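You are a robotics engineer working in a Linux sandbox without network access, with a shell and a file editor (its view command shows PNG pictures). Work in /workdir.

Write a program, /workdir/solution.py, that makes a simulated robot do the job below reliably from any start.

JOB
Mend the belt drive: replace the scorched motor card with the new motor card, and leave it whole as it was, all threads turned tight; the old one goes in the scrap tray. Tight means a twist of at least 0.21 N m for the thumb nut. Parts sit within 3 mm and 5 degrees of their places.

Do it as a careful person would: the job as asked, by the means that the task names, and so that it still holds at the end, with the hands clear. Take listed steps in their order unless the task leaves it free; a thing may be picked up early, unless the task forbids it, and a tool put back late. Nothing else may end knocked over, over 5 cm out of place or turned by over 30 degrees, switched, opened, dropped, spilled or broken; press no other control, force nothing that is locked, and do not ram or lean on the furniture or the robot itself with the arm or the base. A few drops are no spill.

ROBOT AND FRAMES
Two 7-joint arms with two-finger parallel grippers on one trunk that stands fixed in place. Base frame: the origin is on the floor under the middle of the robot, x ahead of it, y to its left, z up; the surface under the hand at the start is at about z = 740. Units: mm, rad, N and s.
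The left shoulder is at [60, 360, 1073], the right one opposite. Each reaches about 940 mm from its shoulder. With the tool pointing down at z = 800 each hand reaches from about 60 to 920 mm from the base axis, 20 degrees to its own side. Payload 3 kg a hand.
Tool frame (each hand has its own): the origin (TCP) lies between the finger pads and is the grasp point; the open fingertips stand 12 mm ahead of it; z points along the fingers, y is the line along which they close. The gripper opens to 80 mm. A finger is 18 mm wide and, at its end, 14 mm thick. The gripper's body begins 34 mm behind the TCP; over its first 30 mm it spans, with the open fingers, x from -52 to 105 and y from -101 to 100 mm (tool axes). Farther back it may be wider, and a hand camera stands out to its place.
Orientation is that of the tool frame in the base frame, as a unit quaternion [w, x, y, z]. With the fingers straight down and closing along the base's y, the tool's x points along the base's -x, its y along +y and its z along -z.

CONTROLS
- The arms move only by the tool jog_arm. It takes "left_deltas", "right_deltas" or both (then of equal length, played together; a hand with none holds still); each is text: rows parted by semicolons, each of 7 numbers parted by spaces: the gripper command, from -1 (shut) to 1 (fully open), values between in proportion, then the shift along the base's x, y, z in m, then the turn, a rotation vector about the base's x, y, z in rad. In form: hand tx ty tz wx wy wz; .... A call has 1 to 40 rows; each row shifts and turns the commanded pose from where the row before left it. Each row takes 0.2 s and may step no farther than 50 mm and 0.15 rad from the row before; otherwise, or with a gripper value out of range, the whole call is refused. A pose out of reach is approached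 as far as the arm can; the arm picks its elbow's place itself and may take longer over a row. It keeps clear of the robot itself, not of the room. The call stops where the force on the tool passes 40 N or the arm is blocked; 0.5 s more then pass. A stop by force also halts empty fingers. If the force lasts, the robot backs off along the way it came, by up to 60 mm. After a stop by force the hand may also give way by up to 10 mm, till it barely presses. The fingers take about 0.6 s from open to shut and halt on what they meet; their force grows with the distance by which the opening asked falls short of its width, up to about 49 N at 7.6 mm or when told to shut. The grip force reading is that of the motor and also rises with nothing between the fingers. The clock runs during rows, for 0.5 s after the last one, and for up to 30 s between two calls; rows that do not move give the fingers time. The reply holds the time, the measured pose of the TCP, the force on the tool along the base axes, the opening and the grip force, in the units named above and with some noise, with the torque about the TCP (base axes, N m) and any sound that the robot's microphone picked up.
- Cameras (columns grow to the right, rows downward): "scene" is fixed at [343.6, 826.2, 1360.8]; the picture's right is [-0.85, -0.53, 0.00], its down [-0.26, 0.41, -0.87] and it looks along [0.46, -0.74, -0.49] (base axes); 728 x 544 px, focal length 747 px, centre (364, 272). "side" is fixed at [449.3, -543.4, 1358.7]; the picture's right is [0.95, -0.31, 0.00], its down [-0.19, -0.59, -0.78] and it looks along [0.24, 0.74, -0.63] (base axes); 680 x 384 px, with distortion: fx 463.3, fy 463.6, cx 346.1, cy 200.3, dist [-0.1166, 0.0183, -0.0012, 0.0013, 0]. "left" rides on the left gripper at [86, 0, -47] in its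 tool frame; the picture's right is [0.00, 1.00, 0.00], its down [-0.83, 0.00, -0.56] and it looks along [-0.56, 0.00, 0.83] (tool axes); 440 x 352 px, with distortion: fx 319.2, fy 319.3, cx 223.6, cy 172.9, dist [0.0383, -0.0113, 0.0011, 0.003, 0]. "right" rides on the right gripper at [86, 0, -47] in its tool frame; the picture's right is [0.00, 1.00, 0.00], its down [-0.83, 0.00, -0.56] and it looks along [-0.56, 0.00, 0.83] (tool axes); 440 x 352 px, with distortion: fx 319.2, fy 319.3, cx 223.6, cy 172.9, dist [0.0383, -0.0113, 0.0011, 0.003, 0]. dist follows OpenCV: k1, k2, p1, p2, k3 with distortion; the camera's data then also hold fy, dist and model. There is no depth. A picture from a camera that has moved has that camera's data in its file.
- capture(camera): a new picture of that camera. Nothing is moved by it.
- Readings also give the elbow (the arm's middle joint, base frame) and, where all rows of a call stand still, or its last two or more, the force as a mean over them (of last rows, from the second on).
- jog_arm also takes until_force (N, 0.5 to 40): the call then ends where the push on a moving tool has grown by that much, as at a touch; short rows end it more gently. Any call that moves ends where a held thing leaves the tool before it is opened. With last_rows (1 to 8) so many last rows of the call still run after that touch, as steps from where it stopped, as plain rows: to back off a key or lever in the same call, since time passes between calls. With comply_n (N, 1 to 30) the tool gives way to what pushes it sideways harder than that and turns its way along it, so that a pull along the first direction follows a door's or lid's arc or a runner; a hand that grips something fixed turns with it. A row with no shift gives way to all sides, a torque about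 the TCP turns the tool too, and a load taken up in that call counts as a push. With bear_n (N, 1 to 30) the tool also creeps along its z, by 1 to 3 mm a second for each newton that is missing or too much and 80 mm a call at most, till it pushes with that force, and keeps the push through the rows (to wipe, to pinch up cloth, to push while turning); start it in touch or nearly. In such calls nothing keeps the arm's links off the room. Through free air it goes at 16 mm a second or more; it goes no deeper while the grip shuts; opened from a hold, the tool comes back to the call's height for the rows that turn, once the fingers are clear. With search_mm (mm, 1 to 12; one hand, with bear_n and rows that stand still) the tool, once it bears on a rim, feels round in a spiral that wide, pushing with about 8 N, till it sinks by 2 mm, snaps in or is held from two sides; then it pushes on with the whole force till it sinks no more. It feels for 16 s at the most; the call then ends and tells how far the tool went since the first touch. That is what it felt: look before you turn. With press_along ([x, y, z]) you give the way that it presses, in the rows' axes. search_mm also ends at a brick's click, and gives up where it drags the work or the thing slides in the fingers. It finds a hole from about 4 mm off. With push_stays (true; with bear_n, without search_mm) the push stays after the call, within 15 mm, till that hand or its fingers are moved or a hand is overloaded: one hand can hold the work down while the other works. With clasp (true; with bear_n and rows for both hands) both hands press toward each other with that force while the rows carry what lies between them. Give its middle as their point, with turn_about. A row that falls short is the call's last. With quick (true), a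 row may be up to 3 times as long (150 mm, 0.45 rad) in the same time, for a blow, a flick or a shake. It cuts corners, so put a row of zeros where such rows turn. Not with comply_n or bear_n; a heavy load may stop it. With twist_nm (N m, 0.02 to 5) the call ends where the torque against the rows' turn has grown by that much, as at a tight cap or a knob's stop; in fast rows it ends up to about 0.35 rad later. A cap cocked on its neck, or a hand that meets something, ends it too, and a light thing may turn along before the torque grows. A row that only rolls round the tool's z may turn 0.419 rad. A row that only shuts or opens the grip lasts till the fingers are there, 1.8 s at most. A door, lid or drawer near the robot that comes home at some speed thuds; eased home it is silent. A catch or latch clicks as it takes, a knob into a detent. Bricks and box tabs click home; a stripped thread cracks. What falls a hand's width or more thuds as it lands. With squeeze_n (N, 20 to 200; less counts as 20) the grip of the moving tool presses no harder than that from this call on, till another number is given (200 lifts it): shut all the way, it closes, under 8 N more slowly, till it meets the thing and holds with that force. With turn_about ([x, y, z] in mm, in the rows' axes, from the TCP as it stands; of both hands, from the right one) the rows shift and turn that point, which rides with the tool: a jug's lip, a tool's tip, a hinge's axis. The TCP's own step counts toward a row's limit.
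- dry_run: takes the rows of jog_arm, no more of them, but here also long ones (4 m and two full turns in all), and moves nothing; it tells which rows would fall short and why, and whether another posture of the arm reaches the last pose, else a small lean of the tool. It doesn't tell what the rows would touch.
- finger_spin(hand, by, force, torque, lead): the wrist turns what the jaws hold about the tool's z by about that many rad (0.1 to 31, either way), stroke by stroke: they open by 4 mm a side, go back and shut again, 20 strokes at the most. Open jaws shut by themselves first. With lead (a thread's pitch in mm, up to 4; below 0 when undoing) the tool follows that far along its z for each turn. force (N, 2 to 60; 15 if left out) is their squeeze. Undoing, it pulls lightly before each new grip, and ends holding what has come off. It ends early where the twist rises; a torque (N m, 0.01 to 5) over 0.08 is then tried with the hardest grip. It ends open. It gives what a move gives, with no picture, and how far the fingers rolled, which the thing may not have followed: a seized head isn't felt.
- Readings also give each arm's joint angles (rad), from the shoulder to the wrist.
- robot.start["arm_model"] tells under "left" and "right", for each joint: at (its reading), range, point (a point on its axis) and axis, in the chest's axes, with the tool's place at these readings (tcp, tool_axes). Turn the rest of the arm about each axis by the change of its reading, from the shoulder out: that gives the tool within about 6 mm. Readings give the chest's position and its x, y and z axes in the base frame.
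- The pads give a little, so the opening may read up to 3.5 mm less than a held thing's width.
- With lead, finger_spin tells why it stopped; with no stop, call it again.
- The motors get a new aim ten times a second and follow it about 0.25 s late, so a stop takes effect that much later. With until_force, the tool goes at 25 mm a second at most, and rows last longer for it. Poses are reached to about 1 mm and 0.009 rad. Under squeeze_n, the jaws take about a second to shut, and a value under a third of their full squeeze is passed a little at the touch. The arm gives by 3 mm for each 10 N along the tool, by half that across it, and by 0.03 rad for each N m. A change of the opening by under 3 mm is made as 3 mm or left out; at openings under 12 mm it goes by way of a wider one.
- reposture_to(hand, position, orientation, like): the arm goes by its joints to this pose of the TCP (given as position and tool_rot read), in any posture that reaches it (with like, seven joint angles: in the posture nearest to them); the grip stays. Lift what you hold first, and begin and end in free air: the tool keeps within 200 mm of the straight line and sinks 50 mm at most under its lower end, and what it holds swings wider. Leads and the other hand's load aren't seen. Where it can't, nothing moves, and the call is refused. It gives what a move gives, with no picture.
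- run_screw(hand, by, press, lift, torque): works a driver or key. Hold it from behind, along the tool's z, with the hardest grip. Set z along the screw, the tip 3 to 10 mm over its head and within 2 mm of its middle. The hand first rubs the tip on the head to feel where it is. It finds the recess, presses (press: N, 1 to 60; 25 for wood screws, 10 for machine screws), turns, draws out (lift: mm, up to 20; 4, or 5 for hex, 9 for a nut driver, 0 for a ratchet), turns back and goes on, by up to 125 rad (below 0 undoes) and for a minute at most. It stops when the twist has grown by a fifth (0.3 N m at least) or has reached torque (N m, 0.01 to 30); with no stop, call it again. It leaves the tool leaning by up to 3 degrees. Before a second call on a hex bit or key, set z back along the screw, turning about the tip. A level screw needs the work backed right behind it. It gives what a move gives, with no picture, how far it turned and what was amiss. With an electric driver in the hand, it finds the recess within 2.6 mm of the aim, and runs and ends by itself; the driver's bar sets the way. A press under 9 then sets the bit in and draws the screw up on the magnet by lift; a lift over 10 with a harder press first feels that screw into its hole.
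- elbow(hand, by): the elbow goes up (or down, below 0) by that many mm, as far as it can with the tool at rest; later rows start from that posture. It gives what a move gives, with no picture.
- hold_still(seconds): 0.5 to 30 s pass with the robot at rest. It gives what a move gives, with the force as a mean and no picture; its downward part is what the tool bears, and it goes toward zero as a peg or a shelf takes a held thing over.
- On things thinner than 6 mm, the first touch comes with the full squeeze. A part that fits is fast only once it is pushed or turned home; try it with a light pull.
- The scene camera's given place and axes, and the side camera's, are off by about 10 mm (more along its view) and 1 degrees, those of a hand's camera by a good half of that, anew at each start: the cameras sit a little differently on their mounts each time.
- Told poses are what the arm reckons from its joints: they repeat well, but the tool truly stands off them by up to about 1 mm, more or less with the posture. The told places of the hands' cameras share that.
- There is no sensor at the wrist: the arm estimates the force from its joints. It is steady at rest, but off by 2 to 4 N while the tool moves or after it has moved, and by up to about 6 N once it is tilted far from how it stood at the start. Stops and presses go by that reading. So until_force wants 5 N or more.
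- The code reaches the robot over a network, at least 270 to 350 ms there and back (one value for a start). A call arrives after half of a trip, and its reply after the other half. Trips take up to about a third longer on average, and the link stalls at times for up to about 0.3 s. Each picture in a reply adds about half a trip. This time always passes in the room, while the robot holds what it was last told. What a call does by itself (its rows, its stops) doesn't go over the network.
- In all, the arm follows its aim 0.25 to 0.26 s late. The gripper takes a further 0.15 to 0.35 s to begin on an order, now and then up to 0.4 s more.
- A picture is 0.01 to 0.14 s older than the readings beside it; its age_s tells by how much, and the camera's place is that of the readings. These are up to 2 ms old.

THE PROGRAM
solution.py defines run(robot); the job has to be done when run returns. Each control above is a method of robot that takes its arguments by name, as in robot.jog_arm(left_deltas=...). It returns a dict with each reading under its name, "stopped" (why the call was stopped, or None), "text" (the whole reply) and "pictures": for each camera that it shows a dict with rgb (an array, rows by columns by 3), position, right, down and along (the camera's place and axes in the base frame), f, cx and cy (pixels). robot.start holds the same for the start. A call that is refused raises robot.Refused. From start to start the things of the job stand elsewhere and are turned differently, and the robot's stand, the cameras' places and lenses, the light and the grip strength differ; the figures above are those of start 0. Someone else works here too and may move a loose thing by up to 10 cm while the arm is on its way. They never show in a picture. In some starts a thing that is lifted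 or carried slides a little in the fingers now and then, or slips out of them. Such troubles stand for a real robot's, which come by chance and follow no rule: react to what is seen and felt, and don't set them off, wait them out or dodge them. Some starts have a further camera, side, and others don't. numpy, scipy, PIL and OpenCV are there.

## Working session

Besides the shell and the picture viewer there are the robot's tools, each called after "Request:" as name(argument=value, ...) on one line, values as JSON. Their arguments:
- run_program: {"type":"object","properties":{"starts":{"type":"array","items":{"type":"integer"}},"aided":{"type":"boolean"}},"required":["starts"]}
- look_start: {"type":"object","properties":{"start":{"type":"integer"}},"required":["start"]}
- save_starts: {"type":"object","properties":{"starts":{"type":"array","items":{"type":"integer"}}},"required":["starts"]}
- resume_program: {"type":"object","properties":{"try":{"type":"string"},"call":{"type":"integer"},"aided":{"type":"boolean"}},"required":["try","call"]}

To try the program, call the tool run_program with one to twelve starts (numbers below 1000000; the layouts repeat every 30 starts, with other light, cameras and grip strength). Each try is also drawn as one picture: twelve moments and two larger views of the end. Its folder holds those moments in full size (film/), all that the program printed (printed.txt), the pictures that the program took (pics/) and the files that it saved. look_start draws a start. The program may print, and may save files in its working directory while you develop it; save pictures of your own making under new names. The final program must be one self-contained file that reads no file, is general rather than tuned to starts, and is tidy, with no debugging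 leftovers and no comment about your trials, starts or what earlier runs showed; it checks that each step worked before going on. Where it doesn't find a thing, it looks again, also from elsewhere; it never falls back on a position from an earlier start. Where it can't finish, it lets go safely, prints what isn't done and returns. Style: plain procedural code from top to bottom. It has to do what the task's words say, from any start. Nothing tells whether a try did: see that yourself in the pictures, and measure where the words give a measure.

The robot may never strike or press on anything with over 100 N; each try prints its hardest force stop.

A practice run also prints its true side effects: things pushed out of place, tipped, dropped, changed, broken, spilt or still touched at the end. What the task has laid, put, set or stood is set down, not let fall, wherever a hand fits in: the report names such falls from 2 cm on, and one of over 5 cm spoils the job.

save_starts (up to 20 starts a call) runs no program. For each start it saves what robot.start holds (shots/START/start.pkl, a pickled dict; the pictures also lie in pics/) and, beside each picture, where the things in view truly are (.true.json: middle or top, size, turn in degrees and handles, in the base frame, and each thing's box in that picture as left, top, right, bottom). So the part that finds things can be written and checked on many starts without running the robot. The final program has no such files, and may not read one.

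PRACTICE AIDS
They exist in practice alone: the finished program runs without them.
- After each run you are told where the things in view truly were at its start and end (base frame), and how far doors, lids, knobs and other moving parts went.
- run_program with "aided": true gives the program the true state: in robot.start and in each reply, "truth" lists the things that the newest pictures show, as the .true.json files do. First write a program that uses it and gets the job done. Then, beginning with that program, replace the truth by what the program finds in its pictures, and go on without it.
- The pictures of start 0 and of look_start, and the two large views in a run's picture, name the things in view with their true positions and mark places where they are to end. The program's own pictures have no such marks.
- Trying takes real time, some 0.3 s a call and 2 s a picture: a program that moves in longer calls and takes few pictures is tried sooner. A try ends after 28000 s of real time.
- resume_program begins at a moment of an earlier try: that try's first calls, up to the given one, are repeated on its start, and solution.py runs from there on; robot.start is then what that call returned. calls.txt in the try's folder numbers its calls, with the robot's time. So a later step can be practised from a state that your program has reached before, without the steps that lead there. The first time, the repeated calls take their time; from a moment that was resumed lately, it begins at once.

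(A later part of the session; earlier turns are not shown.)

```bash
cd /workdir; cat src/e_plan.py src/f_handle.py
```

```text
# ---------------------------------------------------------------- a map of the bench, and plans made on it

CELL = 4.0
GRID = np.stack(np.meshgrid(np.arange(380, 1200, CELL), np.arange(-660, 900, CELL), TABLE, indexing='ij'), -1)[:, :, 0]
bare, strange = np.zeros((2, *GRID.shape[:2]), bool)


def cells(points):
    at = np.round((points[..., :2] - GRID[0, 0, :2]) / CELL).astype(int)
    return np.clip(at[..., 0], 0, bare.shape[0] - 1), np.clip(at[..., 1], 0, bare.shape[1] - 1)


def grown(image, margin):
    size = 2 * int(round(margin / CELL)) + 1
    return cv2.dilate(image.astype(np.float32), cv2.getStructuringElement(cv2.MORPH_ELLIPSE, (size, size)))


def chart(view, things):
    """Notes where the picture shows the bare bench, and where it shows something other than these things."""
    seen = apply(inv(camera(view)), GRID)
    uv = pixels(view, seen)
    ok = open_to_view(view, uv, 3) & (seen[..., 2] > 50)
    known = np.any([render(view, t['shape'], inv(camera(view)) @ t['pose']) < 255 for t in things], 0)
    known = cv2.dilate(known.astype(np.uint8), np.ones((21, 21), np.uint8)) > 0
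    column, row = np.round(uv[ok]).astype(int).T
    green = view['colours'][row, column] == GREEN
    bare[ok] |= green
    strange[ok] |= ~green & ~known[row, column]
    for t in things:
        bare[grown(footprint(t['shape']['solids'], t['pose']), 16) > 0] = True


def footprint(solids, T):
    mask = np.zeros(bare.shape, np.uint8)
    rows, columns = cells(apply(T, np.concatenate([s['corners'] for s in solids])))
    return cv2.fillConvexPoly(mask, cv2.convexHull(np.c_[columns, rows].astype(np.int32)), 1) > 0


def relief(placed):
    """Heights over the bench with these (solids, pose) on it. What is not known is taken to rise steeply."""
    behind_edge = GRID[..., 0] > GRID[bare][:, 0].min() + 40
    heights = np.minimum(np.cumsum(strange & ~bare & behind_edge, 0) * 3 * CELL, 270) * (strange & ~bare)
    for solids, T in placed:
        for s in solids:
            heights = np.maximum(heights, footprint([s], T) * (apply(T, s['corners'])[:, 2].max() - TABLE))
    return heights


def lattice(solids, spacing=14.0):
    """Points that fill the solids' boxes."""
    boxes = [(s['corners'].min(0), s['corners'].max(0)) for s in solids]
    axes = [[np.linspace(a, b, int((b - a) / spacing) + 2) for a, b in zip(*ends)] for ends in boxes]
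    return np.concatenate([np.stack(np.meshgrid(*a), -1).reshape(-1, 3) for a in axes])


def fingers(opening):
    return box(0, 0, 18, opening + 28, -12, 12, DARK)


HAND_POINTS = lattice(HAND)


def hand_clear(T, heights):
    points = apply(T, HAND_POINTS)
    return (points[:, 2] - TABLE > heights[cells(points)] + 5).all()


def hand_fits(hand, T, heights, spare=4.0):
    return spare_reach(hand, T) > spare and hand_clear(T, heights)


def on_bench(but=None):
    return [t for t in THINGS if t['on'] is None and t is not but and t is not old_card]


def standing(*things):
    return [(t['shape']['solids'], t['pose']) for t in things]


def grips(thing):
    return [thing['grip'], frame(yaw=180) @ thing['grip']]


def between(A, B, t):
    return frame(*(1 - t) * A[:3, 3] + t * B[:3, 3], yaw_of(A) + t * wrap(yaw_of(B) - yaw_of(A)))


def plan_carry(start, end, others):
    """Stations along which the drive passes, just above the bench, without meeting anything."""
    blocked = (grown(relief(others), 8) > 0) & ~(grown(footprint(BASE, start) | footprint(BASE, end), 4) > 0)
    outline = lattice([box(0, 0, 180, 122, 0, 0, LIGHT)], 8)
    (x0, y0), (x1, y1) = start[:2, 3], end[:2, 3]
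    ways = [[]] + [[frame(x + back, y, TABLE, yaw_of(T))] for back in (0, -40)
                   for x, y in ((x1, y0), (x0, y1), ((x0 + x1) / 2, (y0 + y1) / 2)) for T in (start, end)]
    for way in ways:
        stations = [start] + way + [end]
        poses = [between(A, B, t) for A, B in zip(stations, stations[1:]) for t in np.linspace(0, 1, 15)]
        if not any(blocked[cells(apply(T, outline))].any() for T in poses):
            return stations[1:]
    return None


def plan_laying(hand, grasp, heights):
    """The tool frame at which the held card leans with its foot on the tray's floor, and how far it slants."""
    choices = product((0, 8, 16, 24), (25, 32, 18), (0, 12, -12), (0, 15, -15), (0, 180), (0, 180), (1, -1))
    for slant, lean, skew, along, side, flip, sign in choices:
        if (skew and along) or (sign < 0 and not slant):
            continue
        lift = 4 + 68.5 * np.sin(np.radians(slant))
        foot = tray['pose'] @ frame(yaw=side + skew) @ frame(along, 33, lift, roll=lean)
        T = foot @ frame(yaw=flip, pitch=sign * slant) @ inv(grasp)
        if hand_fits(hand, T, heights) and hand_clear(T @ frame(z=-30), heights):
            return T, slant
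    return None, 90


def plan_scrapping(W):
    """The hand and grip that take the old card from the drive at W to the tray, with the laying and its slant."""
    heights = grown(relief([(CLOSED, W)] + standing(holder)), 16)
    plans = [(hand, grip, *plan_laying(hand, inv(grip), heights)) for hand, grip in zip(SIDE, grips(old_card))
             if spare_reach(hand, W @ old_card['seat'] @ grip) > 15]
    return min(plans, key=lambda plan: plan[3])


def pinch_on_tab():
    """A grip on the ends of the new card's tab, in the holder's frame, leaning only as far as the reach asks."""
    pinches = []
    for back, skew, lean in product((2, 5, 8), (0, 7, -7), range(20, 56, 5)):
        corner = 12 * np.cos(np.radians(lean)) + 9 * np.sin(np.radians(lean))
        pinches.append(fingers_down(0, -back, HOLDER_Z + 60.5 + corner, 90 + skew, -lean))
    return max(pinches, key=lambda pinch: min(spare_reach('left', holder['pose'] @ pinch), 7))


def card_within_reach(H, heights, spare):
    return any(hand_fits('left', H @ frame(z=HOLDER_Z) @ grip, heights, spare) for grip in grips(new_card))


def plan_fetch(heights):
    """Where the holder has to stand for the new card to be taken from above."""
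    H, pinch = holder['pose'], pinch_on_tab()
    if card_within_reach(H, heights, 8):
        return H
    outline = lattice(HOLDER[:1], 8)
    toward = wrap(bearing('left', H[:3, 3]) - yaw_of(H) - 90)
    headings = sorted((-15, -8, 0, 8, 15), key=lambda a: abs(a - toward))
    for distance, heading in product(range(30, 190, 10), headings):
        T = H @ frame(yaw=heading) @ frame(y=-distance) @ frame(yaw=-heading)
        if (card_within_reach(T, heights, 18) and not heights[cells(apply(T, outline))].any()
                and hand_clear(T @ pinch, heights) and hand_clear(H @ pinch, heights)):
            return T
    return None


def plan_push(home, heights):
    """Tool frames between which the open fingertips push the empty holder as near to home as the arm reaches."""
    H, pushes = holder['pose'], []
    leans = [(90, -lean) for lean in (0, 12, 20)] + [(-90, lean) for lean in (12, 20)]
    for skew, (yaw, pitch) in product((0, 8, -8), leans):
        sine, cosine = abs(np.sin(np.radians(pitch))), np.cos(np.radians(pitch))
        pusher = frame(yaw=skew) @ fingers_down(0, -24 - 12 * sine - 9 * cosine, 2.5 + 12 * cosine + 9 * sine, yaw, pitch)
        start = H @ frame(y=-16) @ pusher
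        for share in np.arange(1, 0.15, -0.05):
            end = between(H, home, share) @ pusher
            if hand_fits('left', start, heights) and hand_fits('left', end, heights):
                pushes.append((share, start, end))
                break
    return max(pushes, key=lambda push: push[0], default=(0, None, None))[1:]


def fill_bench(W, fetched, laying, margin, spread):
    """For each part a hand, a grip that also suits its seat in the drive at W, and a place on the bare bench."""
    placed, plans = [(CLOSED, W), (holder['shape']['solids'], fetched)] + standing(tray), []
    shadow = [dict(corners=apply(laying, s['corners']) * [1, 1, 0] + [0, 0, TABLE + 1]) for s in HAND]
    elbow_room = [([cylinder(0, 0, 120, 0, 1, OTHER)], fetched), (shadow, np.eye(4))]
    ground = grown(~bare, 12) == 0
    places = GRID[::3, ::3][ground[::3, ::3]]
    places = places[np.argsort(places[:, 0] + spread * np.abs(places[:, 1] - W[1, 3]))]
    for thing in PARKING_ORDER:
        heights = relief(placed + elbow_room if thing is cover else placed)
        free, heights = ground & (grown(heights, margin) == 0), grown(heights, 14)
        options = ((hand, grip, T) for hand in thing['hands'] for grip in grips(thing)
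                   if spare_reach(hand, W @ thing['seat'] @ grip) > 10
                   for T in free_poses(floor_space(thing, grip), places, free)
                   if hand_fits(hand, T @ grip, heights, 25))
        plans.append(next(options, None))
        if plans[-1] is None:
            return None
        _, grip, T = plans[-1]
        placed.append((thing['shape']['solids'] + floor_space(thing, grip), T))
    return plans


def plan_parking(W, fetched, laying, margins):
    """Fills the bench from the drive outward, or else from its ends inward, with the widest margin that fits."""
    tries = (fill_bench(W, fetched, laying, margin, spread) for margin in margins for spread in (0.3, -0.3))
    return next(filter(None, tries), None)


def floor_space(thing, grip):
    """What the thing and the open fingers round it cover, as a low slab."""
    corners = np.r_[thing['shape']['corners'], apply(grip, fingers(thing['opening'])['corners'])]
    low, high = corners.min(0)[:2], corners.max(0)[:2]
    return [box(*(low + high) / 2, *(high - low), 0, 1, OTHER)]


def free_poses(solids, places, free, yaws=(-90, 0, -45, -135, 180, 45)):
    outline, places = lattice(solids, 10), places[free[cells(places)]]
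    fits = [free[cells(places[:, None] + apply(frame(yaw=yaw), outline))].all(1) for yaw in yaws]
    return (frame(*places[i], yaws[k]) for i, k in np.argwhere(np.transpose(fits)))


def plan_work_spot():
    """A place for the drive within easy reach that leaves room for all the rest of the job."""
    ground = (grown(~bare, 12) == 0) & (grown(relief(standing(holder, tray)), 20) == 0)
    outline = lattice(BASE, 8)
    spots = []
    for y, yaw in product(range(-80, 300, 20), (-90, -70, -110)):
        row = (frame(x, y, TABLE, yaw) for x in range(560, 780, 8))
        spots += islice((W for W in row if ground[cells(apply(W, outline))].all()), 0, 9, 4)
    spots = [W for W in spots if all(spare_reach('left', W @ t['seat'] @ t['grip']) > 15 for t in nuts + [new_card])]
    spots.sort(key=lambda W: W[0, 3] + 0.3 * abs(W[1, 3] - 40) + 2 * abs(yaw_of(W) + 90))
    best, least_slant = None, 90
    for margin in (16, 10):
        for W in spots:
            fetched = plan_fetch(grown(relief([(CLOSED, W)] + standing(tray)), margin))
            if fetched is None or plan_carry(drive['pose'], W, standing(holder, tray)) is None:
                continue
            laying, slant = plan_scrapping(W)[2:]
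            if slant < least_slant and plan_parking(W, fetched, laying, [margin]):
                best, least_slant = W, slant
            if least_slant <= 8:
                break
        if best is not None:
            return best
    raise Setback('there is no room on the bench to work on the drive')


# ---------------------------------------------------------------- finding things

SURE = 0.45
SURVEY = [('right', fingers_down(470, -200, 1150)), ('left', fingers_down(470, 520, 1150)),
          ('left', fingers_down(680, 330, 1130, 0, 15)), ('left', fingers_down(470, 150, 1150))]
SECOND_SURVEY = [('left', fingers_down(620, 0, 1150, 0, 10)), ('left', fingers_down(640, 560, 1130, -20, 10)),
                 ('right', fingers_down(640, -120, 1130, 20, 10)), ('right', fingers_down(560, -420, 1130, 0, 5))]


def middle_of(thing):
    return centre_of(thing['shape'], whereabouts(thing))


def recognise(view, thing):
    """Looks for the thing close to where it is believed to be, and notes its exact pose."""
    T, quality = search(view, thing['shape'], [thing['pose']], 10)
    if quality > SURE:
        thing['pose'] = T
    return quality > SURE


def seek(views, thing):
    """Looks for the thing anywhere in the pictures. Labels are taken to face the robot."""
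    size = np.ptp(thing['shape']['corners'], axis=0)
    heading = -90 if thing['pose'] is None else yaw_of(thing['pose'])
    twins = [whereabouts(t) for t in THINGS if t is not thing and t['name'] == thing['name']]
    best, best_quality = None, SURE - 0.05
    for view in views:
        patches = blobs(view, thing['colours'], TABLE + size[2] / 2, 0.2 * size[0] * size[1], 3 * size @ size)
        places = [(point, 40) for point in patches[:5]] + ([] if thing['pose'] is None else [(thing['pose'][:3, 3], 110)])
        for point, radius in places:
            guesses = [frame(*point[:2], TABLE, heading + a) for a in range(0, thing['period'], 15)]
            T, quality = search(view, thing['shape'], guesses, radius)
            if quality > best_quality and all(np.linalg.norm((T - S)[:2, 3]) > 15 for S in twins):
                best, best_quality = T, quality
    if best is not None:
        thing['pose'] = frame(*best[:3, 3], heading + wrap(yaw_of(best) - heading, thing['period']))
    return best is not None


def find(hand, thing):
    """Looks for a thing that is not where it should be: first round there, then all over the bench."""
    nearby = [] if thing['pose'] is None else [(hand, viewpoint(hand, middle_of(thing), 340, a)) for a in (0, 60, -60)]
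    for eye, T in nearby + SECOND_SURVEY + SURVEY:
        if seek([view_from(eye, T)], thing):
            return
    raise Setback(f"the {thing['name']} is not to be seen")


def inspect(hand, thing, station):
    """Measures the thing from the tool frame that station() gives, following it if it has moved."""
    for _ in range(4):
        before = thing['pose']
        view = view_from(hand, station())
        if not recognise(view, thing):
            find(hand, thing)
        elif gap(before, thing['pose'])[0] < 14:
            return view
    raise Setback(f"the {thing['name']} cannot be made out")


def look_over(hand, thing, distance=270):
    return inspect(hand, thing, lambda: viewpoint(hand, middle_of(thing), distance))


def calibrate_camera(hand):
    """Finds the camera's true seat on the hand from three views of the closed drive."""
    for turns in ((0, 70, -70), (-35, 35, -100)):
        views, poses = [], []
        for turn in turns:
            view = view_from(hand, viewpoint(hand, middle_of(drive), 240, turn * SIDE[hand]))
            T, quality = fit_free([view], drive['shape'], search(view, drive['shape'], [drive['pose']], 30)[0])
            if quality > 0.7:
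                views, poses = views + [view], poses + [T]
        if len(views) == 3:
            T, quality = calibrate(views, drive['shape'], poses)
            if quality > 0.8:
                drive['pose'], calibrated[hand] = at_height(T, TABLE), True
                return
        mount_error[hand] = np.eye(4)
        find(hand, drive)
    raise Setback(f'the {hand} camera could not be calibrated')


# ---------------------------------------------------------------- picking and placing

OFFSETS = [(0, 0), (0, 0)] + [r * np.array([np.cos(a), np.sin(a)]) for r in (1.2, 2.4)
                              for a in np.radians([0, 180, 90, 270, 45, 225, 135, 315])]


def hover(hand, T):
    return at_height(T, max(T[2, 3] + 90, clear_height(hand, T) if T[2, 3] > TABLE + 60 else 0))


def descend(hand, thing, goal, opening):
    """From above, brings the open fingers round the thing."""
    go(hand, moved(goal, z=60), opening=opening)
    settle(hand, moved(goal, z=22))
    if not sink(hand, goal[2, 3], 3):
        thing['barred'].append(goal)
        raise Setback(f"the fingers did not get round the {thing['name']}")
    if thing['on'] is None and likeness(photograph(hand), thing['shape'], thing['pose'])[0] < 0.1:
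        raise Setback(f"the {thing['name']} is no longer between the fingers")


def reach_for(hand, thing, grip):
    """Measures the thing from close above and brings the open fingers round it. Returns its pose."""
    if thing['on'] or thing is drive:
        view = inspect(hand, thing['on'] or thing, lambda: hover(hand, whereabouts(thing) @ grip))
    else:
        view = view_from(hand, hover(hand, thing['pose'] @ grip))
        if not recognise(view, thing):
            raise Setback(f"the {thing['name']} is no longer in its place")
    T = whereabouts(thing)
    if thing['on']:
        closer, quality = fit_resting([view], thing['shape'], T, (2, 1.5, 1))
        T = frame(*closer[:3, 3], yaw_of(T)) if quality > 0.6 and gap(T, closer)[0] < 3 else T
    descend(hand, thing, T @ grip, thing['opening'])
    return T


def grasp(hand, thing, grip, T, width):
    """Shuts the fingers on the thing that stands at T."""
    opening = jaws[hand]
    if abs(set_jaws(hand, 0, squeeze_n=thing['squeeze']) - width) > 3:
        set_jaws(hand, opening)
        raise Setback(f"the fingers missed the {thing['name']}")
    off = inv(pose_of(hand)) @ T @ grip
    slide = np.array([off[0, 3], 0, off[2, 3], 0, turn_between(np.eye(4), off)[1], 0])
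    held[hand] = dict(thing=thing, grip=grip, width=width, slide=slide, grasp=nudge(slide) @ inv(grip))


def measure_grasp(hand):
    """Sees whether the load has slid in the fingers."""
    hold = held[hand]
    thing, slide = hold['thing'], hold['slide']
    if thing['fallen']:
        return
    view = photograph(hand, mask_load=False)

    def place(view, x):
        return inv(MOUNT @ mount_error[hand]) @ nudge(x) @ inv(hold['grip'])

    if thing['shape']['solids'] is CARD:
        match = match_card_ends(view, place(view, np.zeros(6)))
        if match:
            slide = solve([view], [match], place, slide, np.array([1, 0.01, 10, 0.01, 1, 0.01]))
    else:
        doubt, best = (4, 0.8, 4, 0.5, 1 if thing['name'] == 'thumb nut' else 4, 1), SURE - 0.05
        down = np.r_[-pose_of(hand)[2, :3], 0, 0, 0]
        for sunk, reaches in [(0, (2, 1.5, 1))] + [(sunk, (5, 4, 3, 2, 1)) for sunk in (0, 6, 12)]:
            x, quality = fit([view], thing['shape'], place, doubt, reaches, hold['slide'] + sunk * down)
            if quality > best + 0.05:
                slide, best = x, quality
    if np.abs(slide - hold['slide']).max() > thing['blur']:
        hold.update(slide=slide, grasp=nudge(slide) @ inv(hold['grip']))


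def lift(hand, guided):
    """Lifts the load clear, feeling its way over the first stretch."""
    thing = held[hand]['thing']
    carrier = thing['on']
    rest_on(thing, None)
    if feel(hand, guided, 22):
        rest_on(thing, carrier)
        let_go(hand)
        raise Setback(f"the {thing['name']} does not come away")
    go(hand, at_height(pose_of(hand), clear_height(hand, pose_of(hand))), pace=20)


def pick(hand, thing, grip):
    """Lifts the thing clear. If it slides in the fingers meanwhile, it is put back for a better grip."""
    T, carrier = reach_for(hand, thing, grip), thing['on']
    grasp(hand, thing, grip, T, thing['width'])
    lift(hand, thing['entry'] if carrier else 10)
    measure_grasp(hand)
    if held[hand]['slide'][2] > 6:
        put(hand, T, carrier)
        raise Setback(f"the {thing['name']} slid in the fingers")


def lower(hand, target, carrier):
    """Lowers the load onto the target. In a carrier it feels round for its way in where it is caught too high."""
    hold = held[hand]
    thing, goal = hold['thing'], target @ inv(hold['grasp'])
    entry, rests = (thing['entry'], thing['rests']) if carrier is drive else (25, 0)
    travel(hand, at_height(goal, clear_height(hand, goal)))
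    for offset in OFFSETS:
        measure_grasp(hand)
        goal = target @ frame(*offset) @ inv(hold['grasp'])
        settle(hand, moved(goal, z=entry), 0.45 if carrier else 3)
        down = sink(hand, goal[2, 3] + rests - 2, 4.5)
        if carrier is None:
            thing['fallen'] |= not down
            return
        if down and (link['reading']['stopped'] or feel(hand, -5, pace=0.8)):
            return
        go(hand, moved(goal, z=entry), pace=10)
        if down:
            break
    raise Setback(f"the {thing['name']} does not come to rest in its place")


def put(hand, target, carrier=None):
    lower(hand, target, carrier)
    rest_on(held[hand]['thing'], carrier)
    let_go(hand)


def let_go(hand):
    """Opens the fingers where they are and lifts them clear."""
    set_jaws(hand, max(held[hand]['thing']['opening'], held[hand]['width'] + 5), squeeze_n=200)
    hand_over(hand)
    go(hand, moved(pose_of(hand), z=40), pace=15)
```

```bash
cd /workdir; cat src/h_job.py; cat dev/wrap.py
```

```text
# ---------------------------------------------------------------- the steps of the job

STROKE = 298.0
WRIST_MIDDLE = -45.0
RISE_PER_STROKE = 1.0 * STROKE / 360
ATTEMPTS = 8


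def survey():
    views = [view_from(hand, T) for hand, T in SURVEY]
    for thing in (drive, holder, tray):
        if not seek(views, thing):
            find('left', thing)
    hand = 'left' if spare_reach('left', drive['pose'] @ drive['grip']) > 5 else 'right'
    calibrate_camera(hand)
    for thing in (holder, tray):
        seek(views, thing)
    for view in views:
        chart(view, (drive, holder, tray))


def set_drive_down(hand):
    feel(hand, -32, 22, pace=2)
    let_go(hand)


def carry_drive(end):
    """Carries the closed drive by its handle, just above the bench."""
    def spare(choice):
        return min(spare_reach(choice[0], T @ choice[1]) for T in (drive['pose'], end))

    if gap(drive['pose'], end)[0] < 15 and gap(drive['pose'], end)[1] < 5:
        return
    hand, grip = max(product(SIDE, grips(drive)), key=lambda choice: min(spare(choice), 10))
    if not calibrated[hand]:
        calibrate_camera(hand)
    start = reach_for(hand, drive, grip)
    drive.setdefault('home', start)
    stations = plan_carry(start, end, standing(holder, tray))
    if stations is None:
        raise Setback('there is no free way for the drive')
    grasp(hand, drive, grip, start, drive['width'])
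    rest_height = pose_of(hand)[2, 3]
    for _ in range(4):
        if pose_of(hand)[2, 3] < rest_height + 5:
            go(hand, at_height(pose_of(hand), rest_height + 11), pace=3, slack=20)
    for T in stations:
        go(hand, at_height(T @ grip, rest_height + 8), pace=10, slack=15)
    set_drive_down(hand)
    look_over(hand, drive, 240)
    if gap(drive['pose'], end)[0] > 15:
        raise Setback('the drive is not where it was to stand')


def return_drive():
    if 'home' in drive:
        carry_drive(drive['home'])


def fetch_holder():
    """Draws the holder nearer by the new card's tab until the card can be taken from above."""
    look_over('left', holder)
    for _ in range(8):
        start, pinch = holder['pose'], pinch_on_tab()
        target = plan_fetch(grown(relief(standing(*on_bench(holder))), 10))
        if target is start:
            return
        if target is None:
            break
        longest = 110 if pinch[1, 3] > -3 else 35  # a pinch at the tab's edge lets the holder rock
        target, goal = between(start, target, min(1, longest / gap(start, target)[0])), start @ pinch
        travel('left', moved(goal, z=30), 54)
        settle('left', moved(goal, z=20))
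        feel('left', goal[2, 3] - pose_of('left')[2, 3])
        if 28 < set_jaws('left', 0, squeeze_n=200) < 35:
            go('left', target @ pinch, pace=6)
            holder['pose'] = target
        set_jaws('left', 54)
        go('left', moved(pose_of('left'), z=30), pace=10)
        look_over('left', holder)
        holder['drawn'] = holder.get('drawn', 0) + (holder['pose'] - start)[:2, 3]
    raise Setback('the new card is out of reach')


def return_holder():
    """Pushes the empty holder back by as much as it was drawn."""
    if 'drawn' not in holder:
        return
    look_over('left', holder)
    home = holder.setdefault('home', moved(holder['pose'], *-holder['drawn']))
    for _ in range(3):
        start, end = plan_push(home, grown(relief(standing(drive, tray)), 10))
        if start is None or gap(holder['pose'], home)[0] < 20:
            break
        travel('left', moved(start, z=25), 80)
        if feel('left', start[2, 3] - 4 - pose_of('left')[2, 3], pace=2):
            go('left', moved(pose_of('left'), z=3))
        send('left', route('left', [at_height(end, pose_of('left')[2, 3])], 5), until_force=15)
        holder['pose'] = moved(holder['pose'], *(pose_of('left') - start)[:2, 3]) @ frame(y=-16)
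        go('left', moved(pose_of('left'), *(start - end)[:2, 3] * 0.1, 30), pace=10)
        look_over('left', holder)
    if gap(holder['pose'], home)[0] > 45:
        raise Setback('the card holder is not back in its place')


def allot_parking():
    laying = plan_scrapping(drive['pose'])[2]
    plans = laying is not None and plan_parking(drive['pose'], holder['pose'], laying, (32, 16, 10, 6))
    if not plans:
        raise Setback('there is no room on the bench for the parts')
    for thing, plan in zip(PARKING_ORDER, plans):
        thing['parking'] = plan


def wind_back(hand, nut, height, to_angle):
    """Opens the fingers, centres them on the nut at that height over its seat, and rolls the wrist to that angle."""
    here, opening = pose_of(hand), nut['opening']
    x, y, z = (whereabouts(nut) @ nut['grip'])[:3, 3]
    centred = fingers_down(x, y, z + np.clip(height, 0, nut['rests']), attitude(hand, here)[1])
    if send(hand, [(opening, here), (opening, centred)] + roll_steps(centred, opening, to_angle - wrist_angle(hand))):
        raise Setback('the fingers caught on the nut')


def stroke(hand, nut, angle, squeeze, most=23.0, **options):
    """Shuts the fingers on the nut and turns it. Returns why the turn ended early, if it did."""
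    here = pose_of(hand)
    stopped = send(hand, [(0, here)] + roll_steps(here, 0, angle, most), squeeze_n=squeeze, **options)
    if abs(reading(hand, 'width') - nut['width']) > 3:
        raise Setback('the fingers lost the nut')
    return stopped


def undo_nut(hand, nut, grip):
    """Turns the nut until a light pull takes it off its stud."""
    reach_for(hand, nut, grip)
    for count in range(14):
        wind_back(hand, nut, count * RISE_PER_STROKE, WRIST_MIDDLE - STROKE / 2)
        stroke(hand, nut, STROKE, 200)
        if count < 7:
            continue
        before = pose_of(hand)
        held[hand] = dict(thing=nut, grip=grip, width=nut['width'], slide=np.zeros(6), grasp=inv(grip))
        rest_on(nut, None)
        if not feel(hand, 12, 8):
            return
        held[hand] = None
        rest_on(nut, drive)
        go(hand, before)
    raise Setback('the thumb nut does not come off')


def twist_tight(hand, nut):
    """Turns the nut in the hardest grip until it resists, and tells whether it then bore a twist that is tight."""
    wind_back(hand, nut, 0, WRIST_MIDDLE + 30)
    for _ in range(2):
        if not stroke(hand, nut, -60, 200, most=3, twist_nm=0.25):
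            return False
        stroke(hand, nut, -7, 200, most=2)
        loaded = reading(hand, 'torque')[2]
        set_jaws(hand, nut['opening'])
        if abs(loaded - reading(hand, 'torque')[2]) > 0.26:
            return True
    return False


def tighten_nut(hand, nut):
    """Runs the nut down in a grip too light to harm the thread, then turns it tight."""
    for count in range(12):
        wind_back(hand, nut, nut['rests'] - count * RISE_PER_STROKE, WRIST_MIDDLE + STROKE / 2)
        stroke(hand, nut, -STROKE, 20)
        if count >= 7 and twist_tight(hand, nut):
            return
    raise Setback('the thumb nut does not come tight')


def park(thing):
    """Takes the part off the drive, or from wherever it has got to, and sets it down on the bench."""
    make_ready(thing)
    hand, grip, _ = thing['parking']
    (undo_nut if thing['on'] is drive and thing['name'] == 'thumb nut' else pick)(hand, thing, grip)
    put_down(hand)
    if thing['fallen']:
        raise Setback(f"the {thing['name']} did not come down flat on the bench")


def check_seated(hand, thing, grip):
    seat = whereabouts(thing)
    view = inspect(hand, drive, lambda: hover(hand, whereabouts(thing) @ grip))
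    T, quality = fit_free([view], thing['shape'], whereabouts(thing), (3, 3, 3, 2, 2, 2), (3, 2, 1.5, 1))
    if quality < SURE or gap(T, whereabouts(thing))[0] > 5:
        rest_on(thing, None)
        thing.update(pose=seat, fallen=True)
        make_ready(thing)
        if thing['on'] is not drive:
            raise Setback(f"the {thing['name']} did not sit in its place")


def fetch(hand, thing, grip):
    """Measures the part's seat with an empty hand, then picks the part up. Returns the seat."""
    inspect(hand, drive, lambda: hover(hand, drive['pose'] @ thing['seat'] @ grip))
    pick(hand, thing, grip)
    return drive['pose'] @ thing['seat']


def refit(thing):
    make_ready(thing)
    hand, grip, _ = thing['parking']
    if thing['on'] is None:
        put(hand, fetch(hand, thing, grip), drive)
    check_seated(hand, thing, grip)


def refit_nut(nut):
    make_ready(nut)
    hand, grip, _ = nut['parking']
    if nut['on'] is None:
        lower(hand, fetch(hand, nut, grip), drive)
        rest_on(hand_over(hand), drive)
        stroke(hand, nut, WRIST_MIDDLE - STROKE / 2 - wrist_angle(hand), 200)
    else:
        reach_for(hand, nut, grip)
    tighten_nut(hand, nut)
    go(hand, moved(pose_of(hand), z=40), pace=15)
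    check_seated(hand, nut, grip)


def lay_in_tray(hand):
    """Leans the card into the tray and lets it sink onto the floor on the opening fingers."""
    look_over(hand, tray, 320)
    measure_grasp(hand)
    T = plan_laying(hand, held[hand]['grasp'], grown(relief(standing(*on_bench(tray))), 10))[0]
    if T is None:
        raise Setback('the scrap tray is out of reach')
    travel(hand, moved(T, z=30))
    feel(hand, T[2, 3] - 2 - pose_of(hand)[2, 3])
    if pose_of(hand)[2, 3] > T[2, 3] + 14:
        raise Setback('the scorched card does not reach the floor of the tray')
    here = pose_of(hand)
    hand_over(hand)['fallen'] = True
    send(hand, [(opening, here) for opening in range(16, 81, 8)])
    go(hand, here @ frame(z=-30), pace=5)


def scrap_old_card():
    if old_card['on'] is None and not any(held.values()):
        find_part(old_card)
        way = old_card['on'] is None and plan_rescue(old_card, surroundings(old_card))
        if way:
            rescue(old_card, *way[:4])
    if old_card['on'] is drive:
        hand, grip = plan_scrapping(drive['pose'])[:2]
        pick(hand, old_card, grip)
    for hand in SIDE:
        if held[hand]:
            lay_in_tray(hand)
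    patches = blobs(look_over(nearer_hand(tray), tray), [BLUE], TABLE + 7, 1000)
    if not any((np.abs(apply(inv(tray['pose']), point)[:2]) < [70, 45]).all() for point in patches):
        raise Setback('the scorched card is not in the tray')


def fit_new_card():
    """Lowers the new card onto its connector and presses it home with the shut fingertips."""
    make_ready(new_card)
    if new_card['on'] is holder:
        look_over('left', holder)
        if not card_within_reach(holder['pose'], surroundings(holder)[0], 0):
            fetch_holder()
        ends = whereabouts(new_card), drive['pose'] @ new_card['seat']
        grip = max(grips(new_card), key=lambda g: min(spare_reach('left', T @ g) for T in ends))
        put('left', fetch('left', new_card, grip), drive)
    home = whereabouts(new_card) @ fingers_down(z=84.4)
    travel('left', moved(home, z=20), 0)
    for force in (25, 32, 38):
        feel('left', home[2, 3] - 16 - pose_of('left')[2, 3], force, pace=1.2)
        if 'snap' in link['reading']['text'] or pose_of('left')[2, 3] < home[2, 3] + 1:
            go('left', moved(home, z=40), pace=15)
            return check_seated('left', new_card, new_card['grip'])
        go('left', moved(home, z=10), pace=15)
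    go('left', moved(home, z=40), pace=15)
    pick('left', new_card, new_card['grip'])
    raise Setback('the new card does not go home')


def set_up():
    carry_drive(plan_work_spot())
    for hand in SIDE:
        if not calibrated[hand]:
            calibrate_camera(hand)


def recover():
    """After a setback, lifts both hands clear and puts down what they hold; the scorched card is kept for the tray."""
    for hand in SIDE:
        thing = held[hand] and held[hand]['thing']
        if thing is drive:
            set_drive_down(hand)
        elif not thing and jaws[hand] == 0:
            set_jaws(hand, min(reading(hand, 'width') + 10, 80), squeeze_n=200)
        here = pose_of(hand)
        if here[2, 3] < clear_height(hand, here) - 5:
            feel(hand, clear_height(hand, here) - here[2, 3], 25)
        if thing is new_card and not thing['fallen']:
            put(hand, holder['pose'] @ frame(z=HOLDER_Z), holder)
        elif held[hand] and (thing is not old_card or thing['fallen']):
            put_down(hand)


def persist(step, *arguments):
    """Runs a step, and again after each setback. Tells whether it was done."""
    for attempt in range(ATTEMPTS):
        try:
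            if attempt:
                recover()
            step(*arguments)
            return True
        except (Setback, link['robot'].Refused) as trouble:
            print(f'Setback: {trouble}.')
    return False


def withdraw():
    """Puts down whatever is still held and brings both hands clear of the work."""
    old_card['fallen'] = True
    recover()
    for hand in SIDE:
        travel(hand, idle_pose(hand))


def run(robot):
    link.update(robot=robot, reading=robot.start)
    steps = [('find the drive, the new card and the tray', survey),
             ('bring the drive within reach', set_up),
             ('bring the new card within reach', fetch_holder),
             ('find room for the parts', allot_parking)]
    steps += [(f"take off the {t['name']}", park, t) for t in CASING]
    steps += [('put the scorched card in the tray', scrap_old_card), ('fit the new card', fit_new_card)]
    steps += [(f"refit the {t['name']}", refit_nut if t['name'] == 'thumb nut' else refit, t) for t in CASING[::-1]]
    tidying = [('put the card holder back', return_holder), ('put the drive back', return_drive)]
    while steps and persist(*steps[0][1:]):
        steps.pop(0)
    undone = steps + tidying if steps else [step for step in tidying if not persist(step[1])]
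    persist(withdraw)
    if undone:
        print('Not done: ' + '; '.join(step[0] for step in undone) + '.')


# ---- development wrapper (not part of the final program)
import pickle as _pk, time as _time, sys as _sys, traceback as _tb
np.set_printoptions(precision=2, suppress=True, linewidth=220)
_L = dict(n=0, t0=_time.time(), file=None, truth=[], calls=0, goal={}, t=0)
def _log(*a):
    if _L['file'] is None: _L['file'] = open('log.txt', 'w')
    print(*a, file=_L['file'], flush=True)
def _show(T):
    if T is None: return 'None'
    e = Rotation.from_matrix(T[:3, :3]).as_euler('ZYX', degrees=True)
    return '(%.1f %.1f %.1f|%.1f %.1f %.1f)' % (*T[:3, 3], *e)
def _who(k=2):
    f = _sys._getframe(k); out = []
    while f and len(out) < 5:
        if not f.f_code.co_name.startswith(('_', '<')) and f.f_code.co_name not in ('send', 'run', 'call', 'photograph', 'persist', 'view_from') and f.f_globals is globals(): out.append(f.f_code.co_name)
        f = f.f_back
    return '<'.join(out[:3])
def _state():
    return dict(things=[dict({k: v for k, v in t.items() if k in ('pose', 'home', 'parking', 'name', 'drawn', 'fallen', 'barred')}, on=t['on'] and t['on']['name']) for t in THINGS],
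                mount=dict(mount_error), calibrated=dict(calibrated), jaws=dict(jaws),
                held={h: v and dict(v, thing=[t is v['thing'] for t in THINGS].index(True)) for h, v in held.items()})
class _Robot:
    def __init__(s, r): s.r = r; s.start = r.start; s.Refused = r.Refused
    def __getattr__(s, name):
        def call(**kw):
            try: r = getattr(s.r, name)(**kw)
            except s.Refused as e: _log('REFUSED', name, e, _who()); raise
            _L['calls'] += 1
            if name == 'capture':
                _L['n'] += 1; h = kw['camera']
                _pk.dump(dict(pic=r['pictures'][h], hand=h, truth=r.get('truth'), who=_who(), opening=link['reading'].get(h + '_width'), state=_state()), open('p%03d.pkl' % _L['n'], 'wb'))
                _L['truth'] = r.get('truth') or []
                _log('#%d PIC %d %s' % (_L['calls'], _L['n'], h), _who())
            elif 'time_s' in r:
                h = kw.get('hand') or ('left' if 'left_deltas' in kw else 'right')
                ex = [l[:150].replace('the force on the tool changed by as much as was asked', 'FORCE').replace("; the commanded pose now lies on the row's line", '') for l in r['text'].split('\n') if not l.startswith(('left_', 'right_', 'time_s', 'chest', 'stops so')) and 'joints allow' not in l]
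                link['reading'] = r; _L['t'] = r['time_s']
                P = pose_of(h); lean, yaw = attitude(h, P); G = _L['goal'].get(h, P)
                _log('#%d %.0f/%.0f %s %s' % (_L['calls'], r['time_s'], _time.time() - _L['t0'], h[0], _who()), r[h + '_position'], 'y%.0f l%.0f' % (yaw, np.linalg.norm(lean)),
                     'e %.1f %.1f %.1f|%.1f %.1f %.1f' % (*(P - G)[:3, 3], *turn_between(G, P)), 'F %.0f %.0f %.0f' % tuple(r[h + '_ft_force']), 'Tz', r[h + '_torque'][2], 'w', r[h + '_width'], r[h + '_finger_force'],
                     'j%.0f %.0f %.0f %.0f' % tuple(np.degrees(r[h + '_joint angles'])[[0, 1, 2, 6]]), ex or '')
            return r
        return call
def _truth(*names):
    for t in _L['truth']:
        if not names or any(n in t['name'] for n in names): _log('     TRUE', t['name'], t.get('centre', t.get('top')), t.get('yaw'), t.get('tilt'), t.get('foot_top_z'))
def _spy(name, after=None, before=None):
    f = globals()[name]
    def _g(*a, **k):
        if before: before(*a, **k)
        r = f(*a, **k)
        if after: after(r, *a, **k)
        return r
    _g.__name__ = name
    globals()[name] = _g
_TN = {'drive': 'chassis', 'card holder': 'holder', 'scrap tray': 'scrap', 'scorched card': 'scorched', 'new card': 'motor card', 'air filter': 'filter', 'fan plate': 'plate', 'card comb': 'comb', 'thumb nut': 'nut', 'cover': 'cover'}
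def _setgoal(hand, steps, **k): _L['goal'][hand] = steps[-1][1]
_spy('send', before=_setgoal)
def _fit_after(r, *a, **k): _L['fit'] = r; _L.setdefault('fits', []).append(r)
_spy('fit', _fit_after)
def _like_after(r, *a, **k): _L['like'] = r
_spy('likeness', _like_after)
def _rec(r, view, thing):
    _log('   recognise', thing['name'], r, _show(thing['pose']), 'edge %.2f like %.2f share %.2f' % (_L['fit'][1], *_L['like'])); _truth(_TN[thing['name']])
_spy('recognise', _rec)
_spy('seek', lambda r, v, t: _log('   seek', t['name'], r, _show(t['pose'])))
def _mg(r, hand):
    _log('   grasp', held[hand]['thing']['name'], held[hand]['slide'], ['%.2f' % f[1] for f in _L['fits'][-4:]], _show(pose_of(hand) @ held[hand]['grasp'])); _truth(_TN[held[hand]['thing']['name']])
_spy('measure_grasp', _mg)
_spy('grasp', lambda r, h, t, g, T, w: _log('   took', t['name'], _show(T), held[h]['slide']))
_spy('calibrate', lambda r, v, *a: _log('   calibrate', _show(mount_error[v[0]['hand']]), _show(r[0]), '%.2f' % r[1]))
def _cs(r, h, t, g): _log('   seated', t['name'], r, _L['fit'][0], '%.2f' % _L['fit'][1]); _truth(_TN[t['name']])
_spy('check_seated', _cs)
_spy('locate', lambda r, v, t, p, l: (_log('   locate', t['name'], len(v), len(p), '%.2f' % r[0], _show(r[1])), _truth(_TN[t['name']])))
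_spy('descend', lambda r, h, t, g, o: t['on'] is None and _log('   close-up', t['name'], '%.2f %.2f' % _L['like']))
_spy('plan_rescue', lambda r, t, room: _log('   rescue', t['name'], r and (r[0], 'pinch', _show(t['pose'] @ r[1]), r[2], 'target', _show(r[3]), 'tool', _show(r[3] @ r[1]))))
_spy('plan_work_spot', lambda r: _log('   work spot', _show(r)))
def _step(step, *a):
    _L['step'] = _L.get('step', -1) + 1
    _log('==== STEP %d %s %s t=%.0f call=%d' % (_L['step'], step.__name__, a[0]['name'] if a and isinstance(a[0], dict) else '', _L['t'], _L['calls']))
    _pk.dump(dict(_state(), bare=bare, strange=strange, call=_L['calls']), open('state%02d.pkl' % _L['step'], 'wb'))
_spy('persist', before=_step)
_print = print
def print(*a, **k):
    _print(*a, **k)
    if 'file' not in k: _log('!!!!', *a)
_run = run
def run(robot):
    try: _run(_Robot(robot))
    except Exception: _log(_tb.format_exc()); raise
    finally: _print('sim %.0f real %.0f calls %d pics %d' % (_L['t'], _time.time() - _L['t0'], _L['calls'], _L['n']))
def _apply_state(S):
    byname = {t['name']: t for t in THINGS}
    for t, d in zip(THINGS, S['things']):
        t.update({k: v for k, v in d.items() if k != 'on'}); t['on'] = d['on'] and byname[d['on']]
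    rest_on(cover, cover['on']); mount_error.update(S['mount']); calibrated.update(S['calibrated']); jaws.update(S['jaws'])
    for h, v in S['held'].items(): held[h] = v and dict(dict(width=THINGS[v['thing']]['width']), **dict(v, thing=THINGS[v['thing']]))
    if 'bare' in S: bare[:], strange[:] = S['bare'], S['strange']
def _restore(robot, path):
    link.update(robot=robot, reading=robot.start); S = _pk.load(open('/workdir/runs/' + path, 'rb')); _apply_state(S); _L['calls'] = S.get('call', 0)
```

```bash
cd /workdir; cat src/g_rescue.py; cat dev/off.py
```

```text
# ---------------------------------------------------------------- parts that have been moved or have fallen

FOUND = 0.53
LEANS = (0, 15, -15, 30, -23, 42)
TILTS = rolled(22, -22, 45, -45) + [frame(pitch=angle) for angle in (22, -22, 45, -45)]


def overlaps_twin(thing, T):
    """Whether the part, at T, would lie inside another one of its colours."""
    for twin in CASING + [old_card, new_card]:
        if twin is not thing and twin['colours'] == thing['colours'] and not twin['fallen']:
            point = apply(inv(whereabouts(twin)), centre_of(thing['shape'], T))
            if any((s['normals'] @ point < s['offsets'] + 4).all() for s in twin['shape']['solids']):
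                return True
    return False


def confirm(views, view, shape, T):
    """Tests a pose found in one view against the others, on the bench and along the line of sight: (quality, pose)."""
    def alike(T):
        return np.array([max(likeness(v, shape, T)[0], 0) for v in views])

    ray = camera(view)[:3, 3] - centre_of(shape, T)
    raised = max((moved(T, *ray * rise / ray[2]) for rise in range(-36, 37, 6)), key=lambda S: alike(S).sum())
    seeing = [v for v, score in zip(views, alike(raised)) if score > 0.2]
    if len(seeing) < min(2, len(views)):
        return 0.0, T
    fits = [(*fit_free(seeing, shape, raised, (10, 10, 10, 15, 15, 15)), 0.0)]
    if lowest(shape, T) < TABLE + 1 and lowest(shape, raised) < TABLE + 13:
        fits.append((*fit_resting(seeing, shape, T), 0.06))
    return max(((np.sqrt(edges * np.sort(alike(S))[-len(seeing):].mean()) + bonus, S) for S, edges, bonus in fits
                if lowest(shape, S) > TABLE - 2.5), key=lambda scored: scored[0], default=(0.0, T))


def locate(views, thing, postures, levels):
    """Looks for the part in these postures and near these heights over the bench: (quality, pose)."""
    shape, found = thing['all_round'], [(0.0, thing['pose'])]
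    size = np.sort(np.ptp(shape['corners'], axis=0))
    for view, level in product(views, levels):
        patches = blobs(view, thing['colours'], TABLE + level + size[0] / 2, 0.3 * size[0] * size[1], 2 * size @ size)
        places = [(point, 30) for point in patches[:5]] + [(middle_of(thing), 110)] * (len(views) > 1)
        for (point, radius), posture in product(places, postures):
            yaws = range(0, 180 if 1 < tilt_of(posture) < 179 else thing['period'], 15)
            guesses = [laid_at(shape, frame(yaw=yaw) @ posture, *point[:2], TABLE + level) for yaw in yaws]
            T, quality = search(view, shape, guesses, radius, keep=1)
            if quality > 0.3:
                quality, T = confirm(views, view, shape, T)
                found.append((quality + 0.04 * (tilt_of(T) > 60), T))  # a part on its side shows more to bear out
        found = [(quality, T) for quality, T in found if not quality or not overlaps_twin(thing, T)]
        if max(quality for quality, _ in found) > 0.85:
            break
    return max(found, key=lambda scored: scored[0])


def nearer_hand(thing):
    """The hand that is nearer to the thing; one that is out already is let off a little."""
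    return min(SIDE, key=lambda hand: np.linalg.norm(middle_of(thing) - shoulder(hand))
               - 150 * (gap(pose_of(hand), idle_pose(hand))[0] > 30))


def look_round(thing):
    """Looks for the part from three sides round where it was last. Notes how it lies, and if it is in its seat."""
    hand = nearer_hand(thing)
    views = [view_from(hand, viewpoint(hand, middle_of(thing), 320, turn * SIDE[hand])) for turn in (0, 70, -70)]
    quality, T = locate(views, thing, thing['postures'], (0, 60, 120))
    if quality < 0.7:
        quality, T = max((quality, T), locate(views, thing, TILTS, (0, 60, 120)), key=lambda scored: scored[0])
    if quality < FOUND:
        return False
    turn = yaw_of(thing['pose']) - yaw_of(T)
    thing.update(pose=T @ frame(yaw=turn - wrap(turn, thing['period'])), fallen=False)
    for carrier in [drive, holder] if thing is new_card else [drive]:
        off = inv(whereabouts(dict(thing, on=carrier))) @ thing['pose']
        if np.hypot(*off[:2, 3]) < 3 and abs(off[2, 3] - thing['rests'] / 2) < 3 + thing['rests'] / 2 and tilt_of(off) < 5:
            if abs(wrap(yaw_of(off), thing['period'])) < 8:
                rest_on(thing, carrier)
    return True


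def find_part(thing):
    """Makes sure of where a loose part is, if need be by searching the whole bench."""
    hand = nearer_hand(thing)
    if not thing['fallen'] and recognise(view_from(hand, viewpoint(hand, middle_of(thing), 270)), thing):
        return
    if look_round(thing):
        return
    for eye, station in SECOND_SURVEY + SURVEY:
        quality, T = locate([view_from(eye, station)], thing, thing['postures'], [0])
        if quality > FOUND:
            thing['pose'] = frame(*centre_of(thing['shape'], T)[:2], TABLE, yaw_of(thing['pose']))
            if look_round(thing):
                return
    raise Setback(f"the {thing['name']} is not to be seen")


def surroundings(thing):
    """The heights round the part: as they are, for the fingers, and widened, for the hand."""
    heights = relief(standing(*on_bench(thing)))
    return heights, grown(heights, 8)


def fingers_caught(T, opening, heights):
    """How many points of the open fingers would meet something on their way down to T."""
    pair = [box(0, side * (opening / 2 + 7), 18, 14, -30, 12, DARK) for side in (-1, 1)]
    points = apply(T, lattice(pair, 6))
    return (points[:, 2] - TABLE < heights[cells(points)]).sum()


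def untried(thing, T):
    return all(gap(T, barred)[0] > 8 or gap(T, barred)[1] > 20 for barred in thing['barred'])


def plan_grip(thing, T, room):
    """A hand and a grip that suit the part as it stands at T and also suit its seat, or None."""
    if tilt_of(T) > 2 or T[2, 3] > TABLE + 2 or 'parking' not in thing:
        return None
    for hand, grip in [thing['parking'][:2], *product(thing['hands'], grips(thing))]:
        if (spare_reach(hand, drive['pose'] @ thing['seat'] @ grip) > 5 and hand_fits(hand, T @ grip, room[1], 8)
                and not fingers_caught(T @ grip, thing['opening'], room[0]) and untried(thing, T @ grip)):
            return hand, grip
    return None


def pinches(thing, T, room):
    """Ways to take the part, lying at T, by a handle: hand, grip, width and the turn about its own axis in use."""
    found, floor = [], lowest(thing['all_round'], T) + 2
    for yaw, (point, axis, width), sign in product(range(0, 360, thing['period']), thing['handles'], (1, -1)):
        S = T @ frame(yaw=yaw)
        point, across = apply(S, point), sign * S[:3, :3] @ axis
        if abs(across[2]) > 0.6:
            continue
        heading, roll = np.degrees([np.arctan2(-across[0], across[1]), np.arcsin(across[2])])
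        for lean in LEANS:
            P = frame(yaw=heading, roll=roll) @ fingers_down(pitch=lean)
            P = moved(P, *point[:2], max(point[2] - 8, floor) - apply(P, fingers(width)['corners'])[:, 2].min())
            hands = [hand for hand in SIDE if spare_reach(hand, P) > 8]
            if hands and hand_clear(P, room[1]) and untried(thing, P):
                cost = fingers_caught(P, width + 10, room[0]) + abs(lean) / 50 + abs(roll) / 20 + gap(P, T)[0] / 100
                found += [(cost, hand, inv(T) @ P, width, yaw) for hand in hands]
    return [pinch[1:] for pinch in sorted(found, key=lambda pinch: pinch[0])]


def vacancies(thing, room, roomy=False):
    """Free spots on the bench: the part's own place and those near it, or else the ones with most room round them."""
    reserved = [(t['shape']['solids'], t['parking'][2]) for t in CASING
                if t['on'] and t is not thing and new_card['on'] is not drive]
    free = (grown(~bare, 12) == 0) & (grown(relief(standing(*on_bench(thing)) + reserved), 12) == 0)
    own, places = thing['parking'][2] if 'parking' in thing else thing['pose'], GRID[::6, ::6].reshape(-1, 3)
    cost = np.linalg.norm(places - own[:3, 3], axis=1)
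    if roomy:
        space = cv2.distanceTransform((room[0] == 0).astype(np.uint8), cv2.DIST_L2, 3) * CELL
        cost = 0.1 * cost + np.abs(places[:, 0] - 620) / 2 - np.minimum(space[cells(places)], 170)
    length, width, height = np.ptp(thing['shape']['corners'], axis=0)
    floor = [box(0, 0, length + 16, max(width, height) + 16, 0, 1, OTHER)]
    spots = list(islice(free_poses(floor, places[np.argsort(cost)], free, range(-180, 180, 45)), 0, 1800, 3))
    own_is_free = 'parking' in thing and not room[0][footprint(thing['shape']['solids'], own)].any()
    return [own] + spots if own_is_free and not roomy else spots


def layings(hand, shape, grip, T, spots, room, drop=0):
    """The spots on which the hand can lay down its load, held as in T, each with the pose that goes with it."""
    if hand_clear(laid_at(shape, T, 0, 0, TABLE + drop) @ grip, np.zeros(bare.shape)):
        for spot in spots:
            target = laid_at(shape, spot @ T, *spot[:2, 3], spot[2, 3] + drop)
            if hand_fits(hand, target @ grip, room[1], 12):
                yield spot, target


def rescues(thing, T, posture, spots, room):
    """Ways to bring the part from T into the posture: hand, grip, width, where it is let go and where it then lies.

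    Where the hand cannot lean far enough, a low part is let go a little short of its posture and tips into it.
    """
    shape, choices = thing['all_round'], pinches(thing, T, room)
    low = np.ptp(apply(posture, shape['corners'])[:, 2]) < 30
    for short, drop in [(0, 0)] + [(10, 0), (18, 0), (12, 9), (20, 9)] * int(low):
        for hand, grip, width, yaw in choices:
            S = posture @ frame(yaw=-yaw) if tilt_of(posture) else posture
            lean = attitude(hand, S @ grip)[0]
            angle = np.linalg.norm(lean)
            if short <= angle < 66 + short and abs((S @ grip)[2, 1]) < 0.3:
                ways = layings(hand, shape, grip, turned(S, -lean * short / max(angle, 1)), spots, room, drop)
                for spot, target in islice(ways, 30):
                    yield hand, grip, width, target, laid_at(shape, spot @ S, *spot[:3, 3])


def last_moves(thing, T, spots, room):
    """Moves from T that stand the part ready on the bench, or bring a card into its holder or the tray."""
    if thing is old_card:
        return rescues(thing, T, thing['postures'][1], [tray['pose'] @ frame(z=4, yaw=a) for a in (0, 180)], room)
    if thing is new_card:
        return rescues(thing, T, frame(), [holder['pose'] @ frame(z=HOLDER_Z)], room)
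    return (way for way in rescues(thing, T, frame(), spots, room) if plan_grip(thing, way[-1], room))


def first_move(thing, T, spots, room, more):
    """A move from T after which so many more, by way of other postures, end with one of the last moves."""
    if not more:
        return next(last_moves(thing, T, spots, room), None)
    steady = thing['postures'][1:] if thing['shape']['solids'] is CARD else thing['postures']
    ways = (way for posture in steady for way in islice(rescues(thing, T, posture, spots, room), 8))
    return next((way for way in ways if first_move(thing, way[-1], spots, room, more - 1)), None)


def plan_rescue(thing, room):
    spots = vacancies(thing, room, roomy=tilt_of(thing['pose']) > 50)
    return next(filter(None, (first_move(thing, thing['pose'], spots, room, more) for more in range(3))), None)


def rescue(thing, hand, grip, width, target):
    """Takes the part where it lies, by this grip, and lets it go at the target."""
    travel(hand, hover(hand, thing['pose'] @ grip))
    descend(hand, thing, thing['pose'] @ grip, min(width + 12, 80))
    thing['fallen'] = True
    grasp(hand, thing, grip, thing['pose'], width)
    lift(hand, 20 if thing['pose'][2, 3] < TABLE + 30 else 60)
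    put(hand, target, holder if thing is new_card and tilt_of(target) < 45 else None)
    thing['fallen'] = thing['on'] is None


def make_ready(thing):
    """Sees to it that a loose part is where the job can go on with it, and notes the hand and grip for it there."""
    for _ in range(6):
        if thing['on'] is None:
            find_part(thing)
        if thing['on']:
            return
        room = surroundings(thing)
        choice = plan_grip(thing, thing['pose'], room)
        if choice:
            thing['parking'] = *choice, thing['parking'][2]
            return
        way = plan_rescue(thing, room)
        if way is None:
            break
        rescue(thing, *way[:4])
    thing.update(fallen=True, barred=[])
    raise Setback(f"the {thing['name']} cannot be taken where it lies")


def put_down(hand):
    """Sets the load down on its own place on the bench, or else on the nearest free one."""
    thing, grasp = held[hand]['thing'], held[hand]['grasp']
    room, T = surroundings(thing), pose_of(hand) @ grasp if thing['fallen'] else frame()
    for _, target in layings(hand, thing['all_round'], inv(grasp), T, vacancies(thing, room), room):
        if thing['fallen'] or plan_grip(thing, target, room):
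            return put(hand, target)
    raise Setback(f"there is no room to put the {thing['name']} down")


exec(open('/workdir/dev/s4.py').read())
_w=open('/workdir/dev/wrap.py').read(); exec(_w[_w.index('def _apply_state'):_w.index('def _restore')])
def st(run,k): _apply_state(pickle.load(open(f'/workdir/runs/{run}/state{k:02d}.pkl','rb')))
def pv(run,n,mask=True):
    p=pickle.load(open(f'/workdir/runs/{run}/p{n:03d}.pkl','rb')); _apply_state(p['state'])
    v=make_view(p['hand'],p['pic'],p['opening'],held[p['hand']] if mask else None); v['p']=p['pic']; v['rec']=p; return v
```

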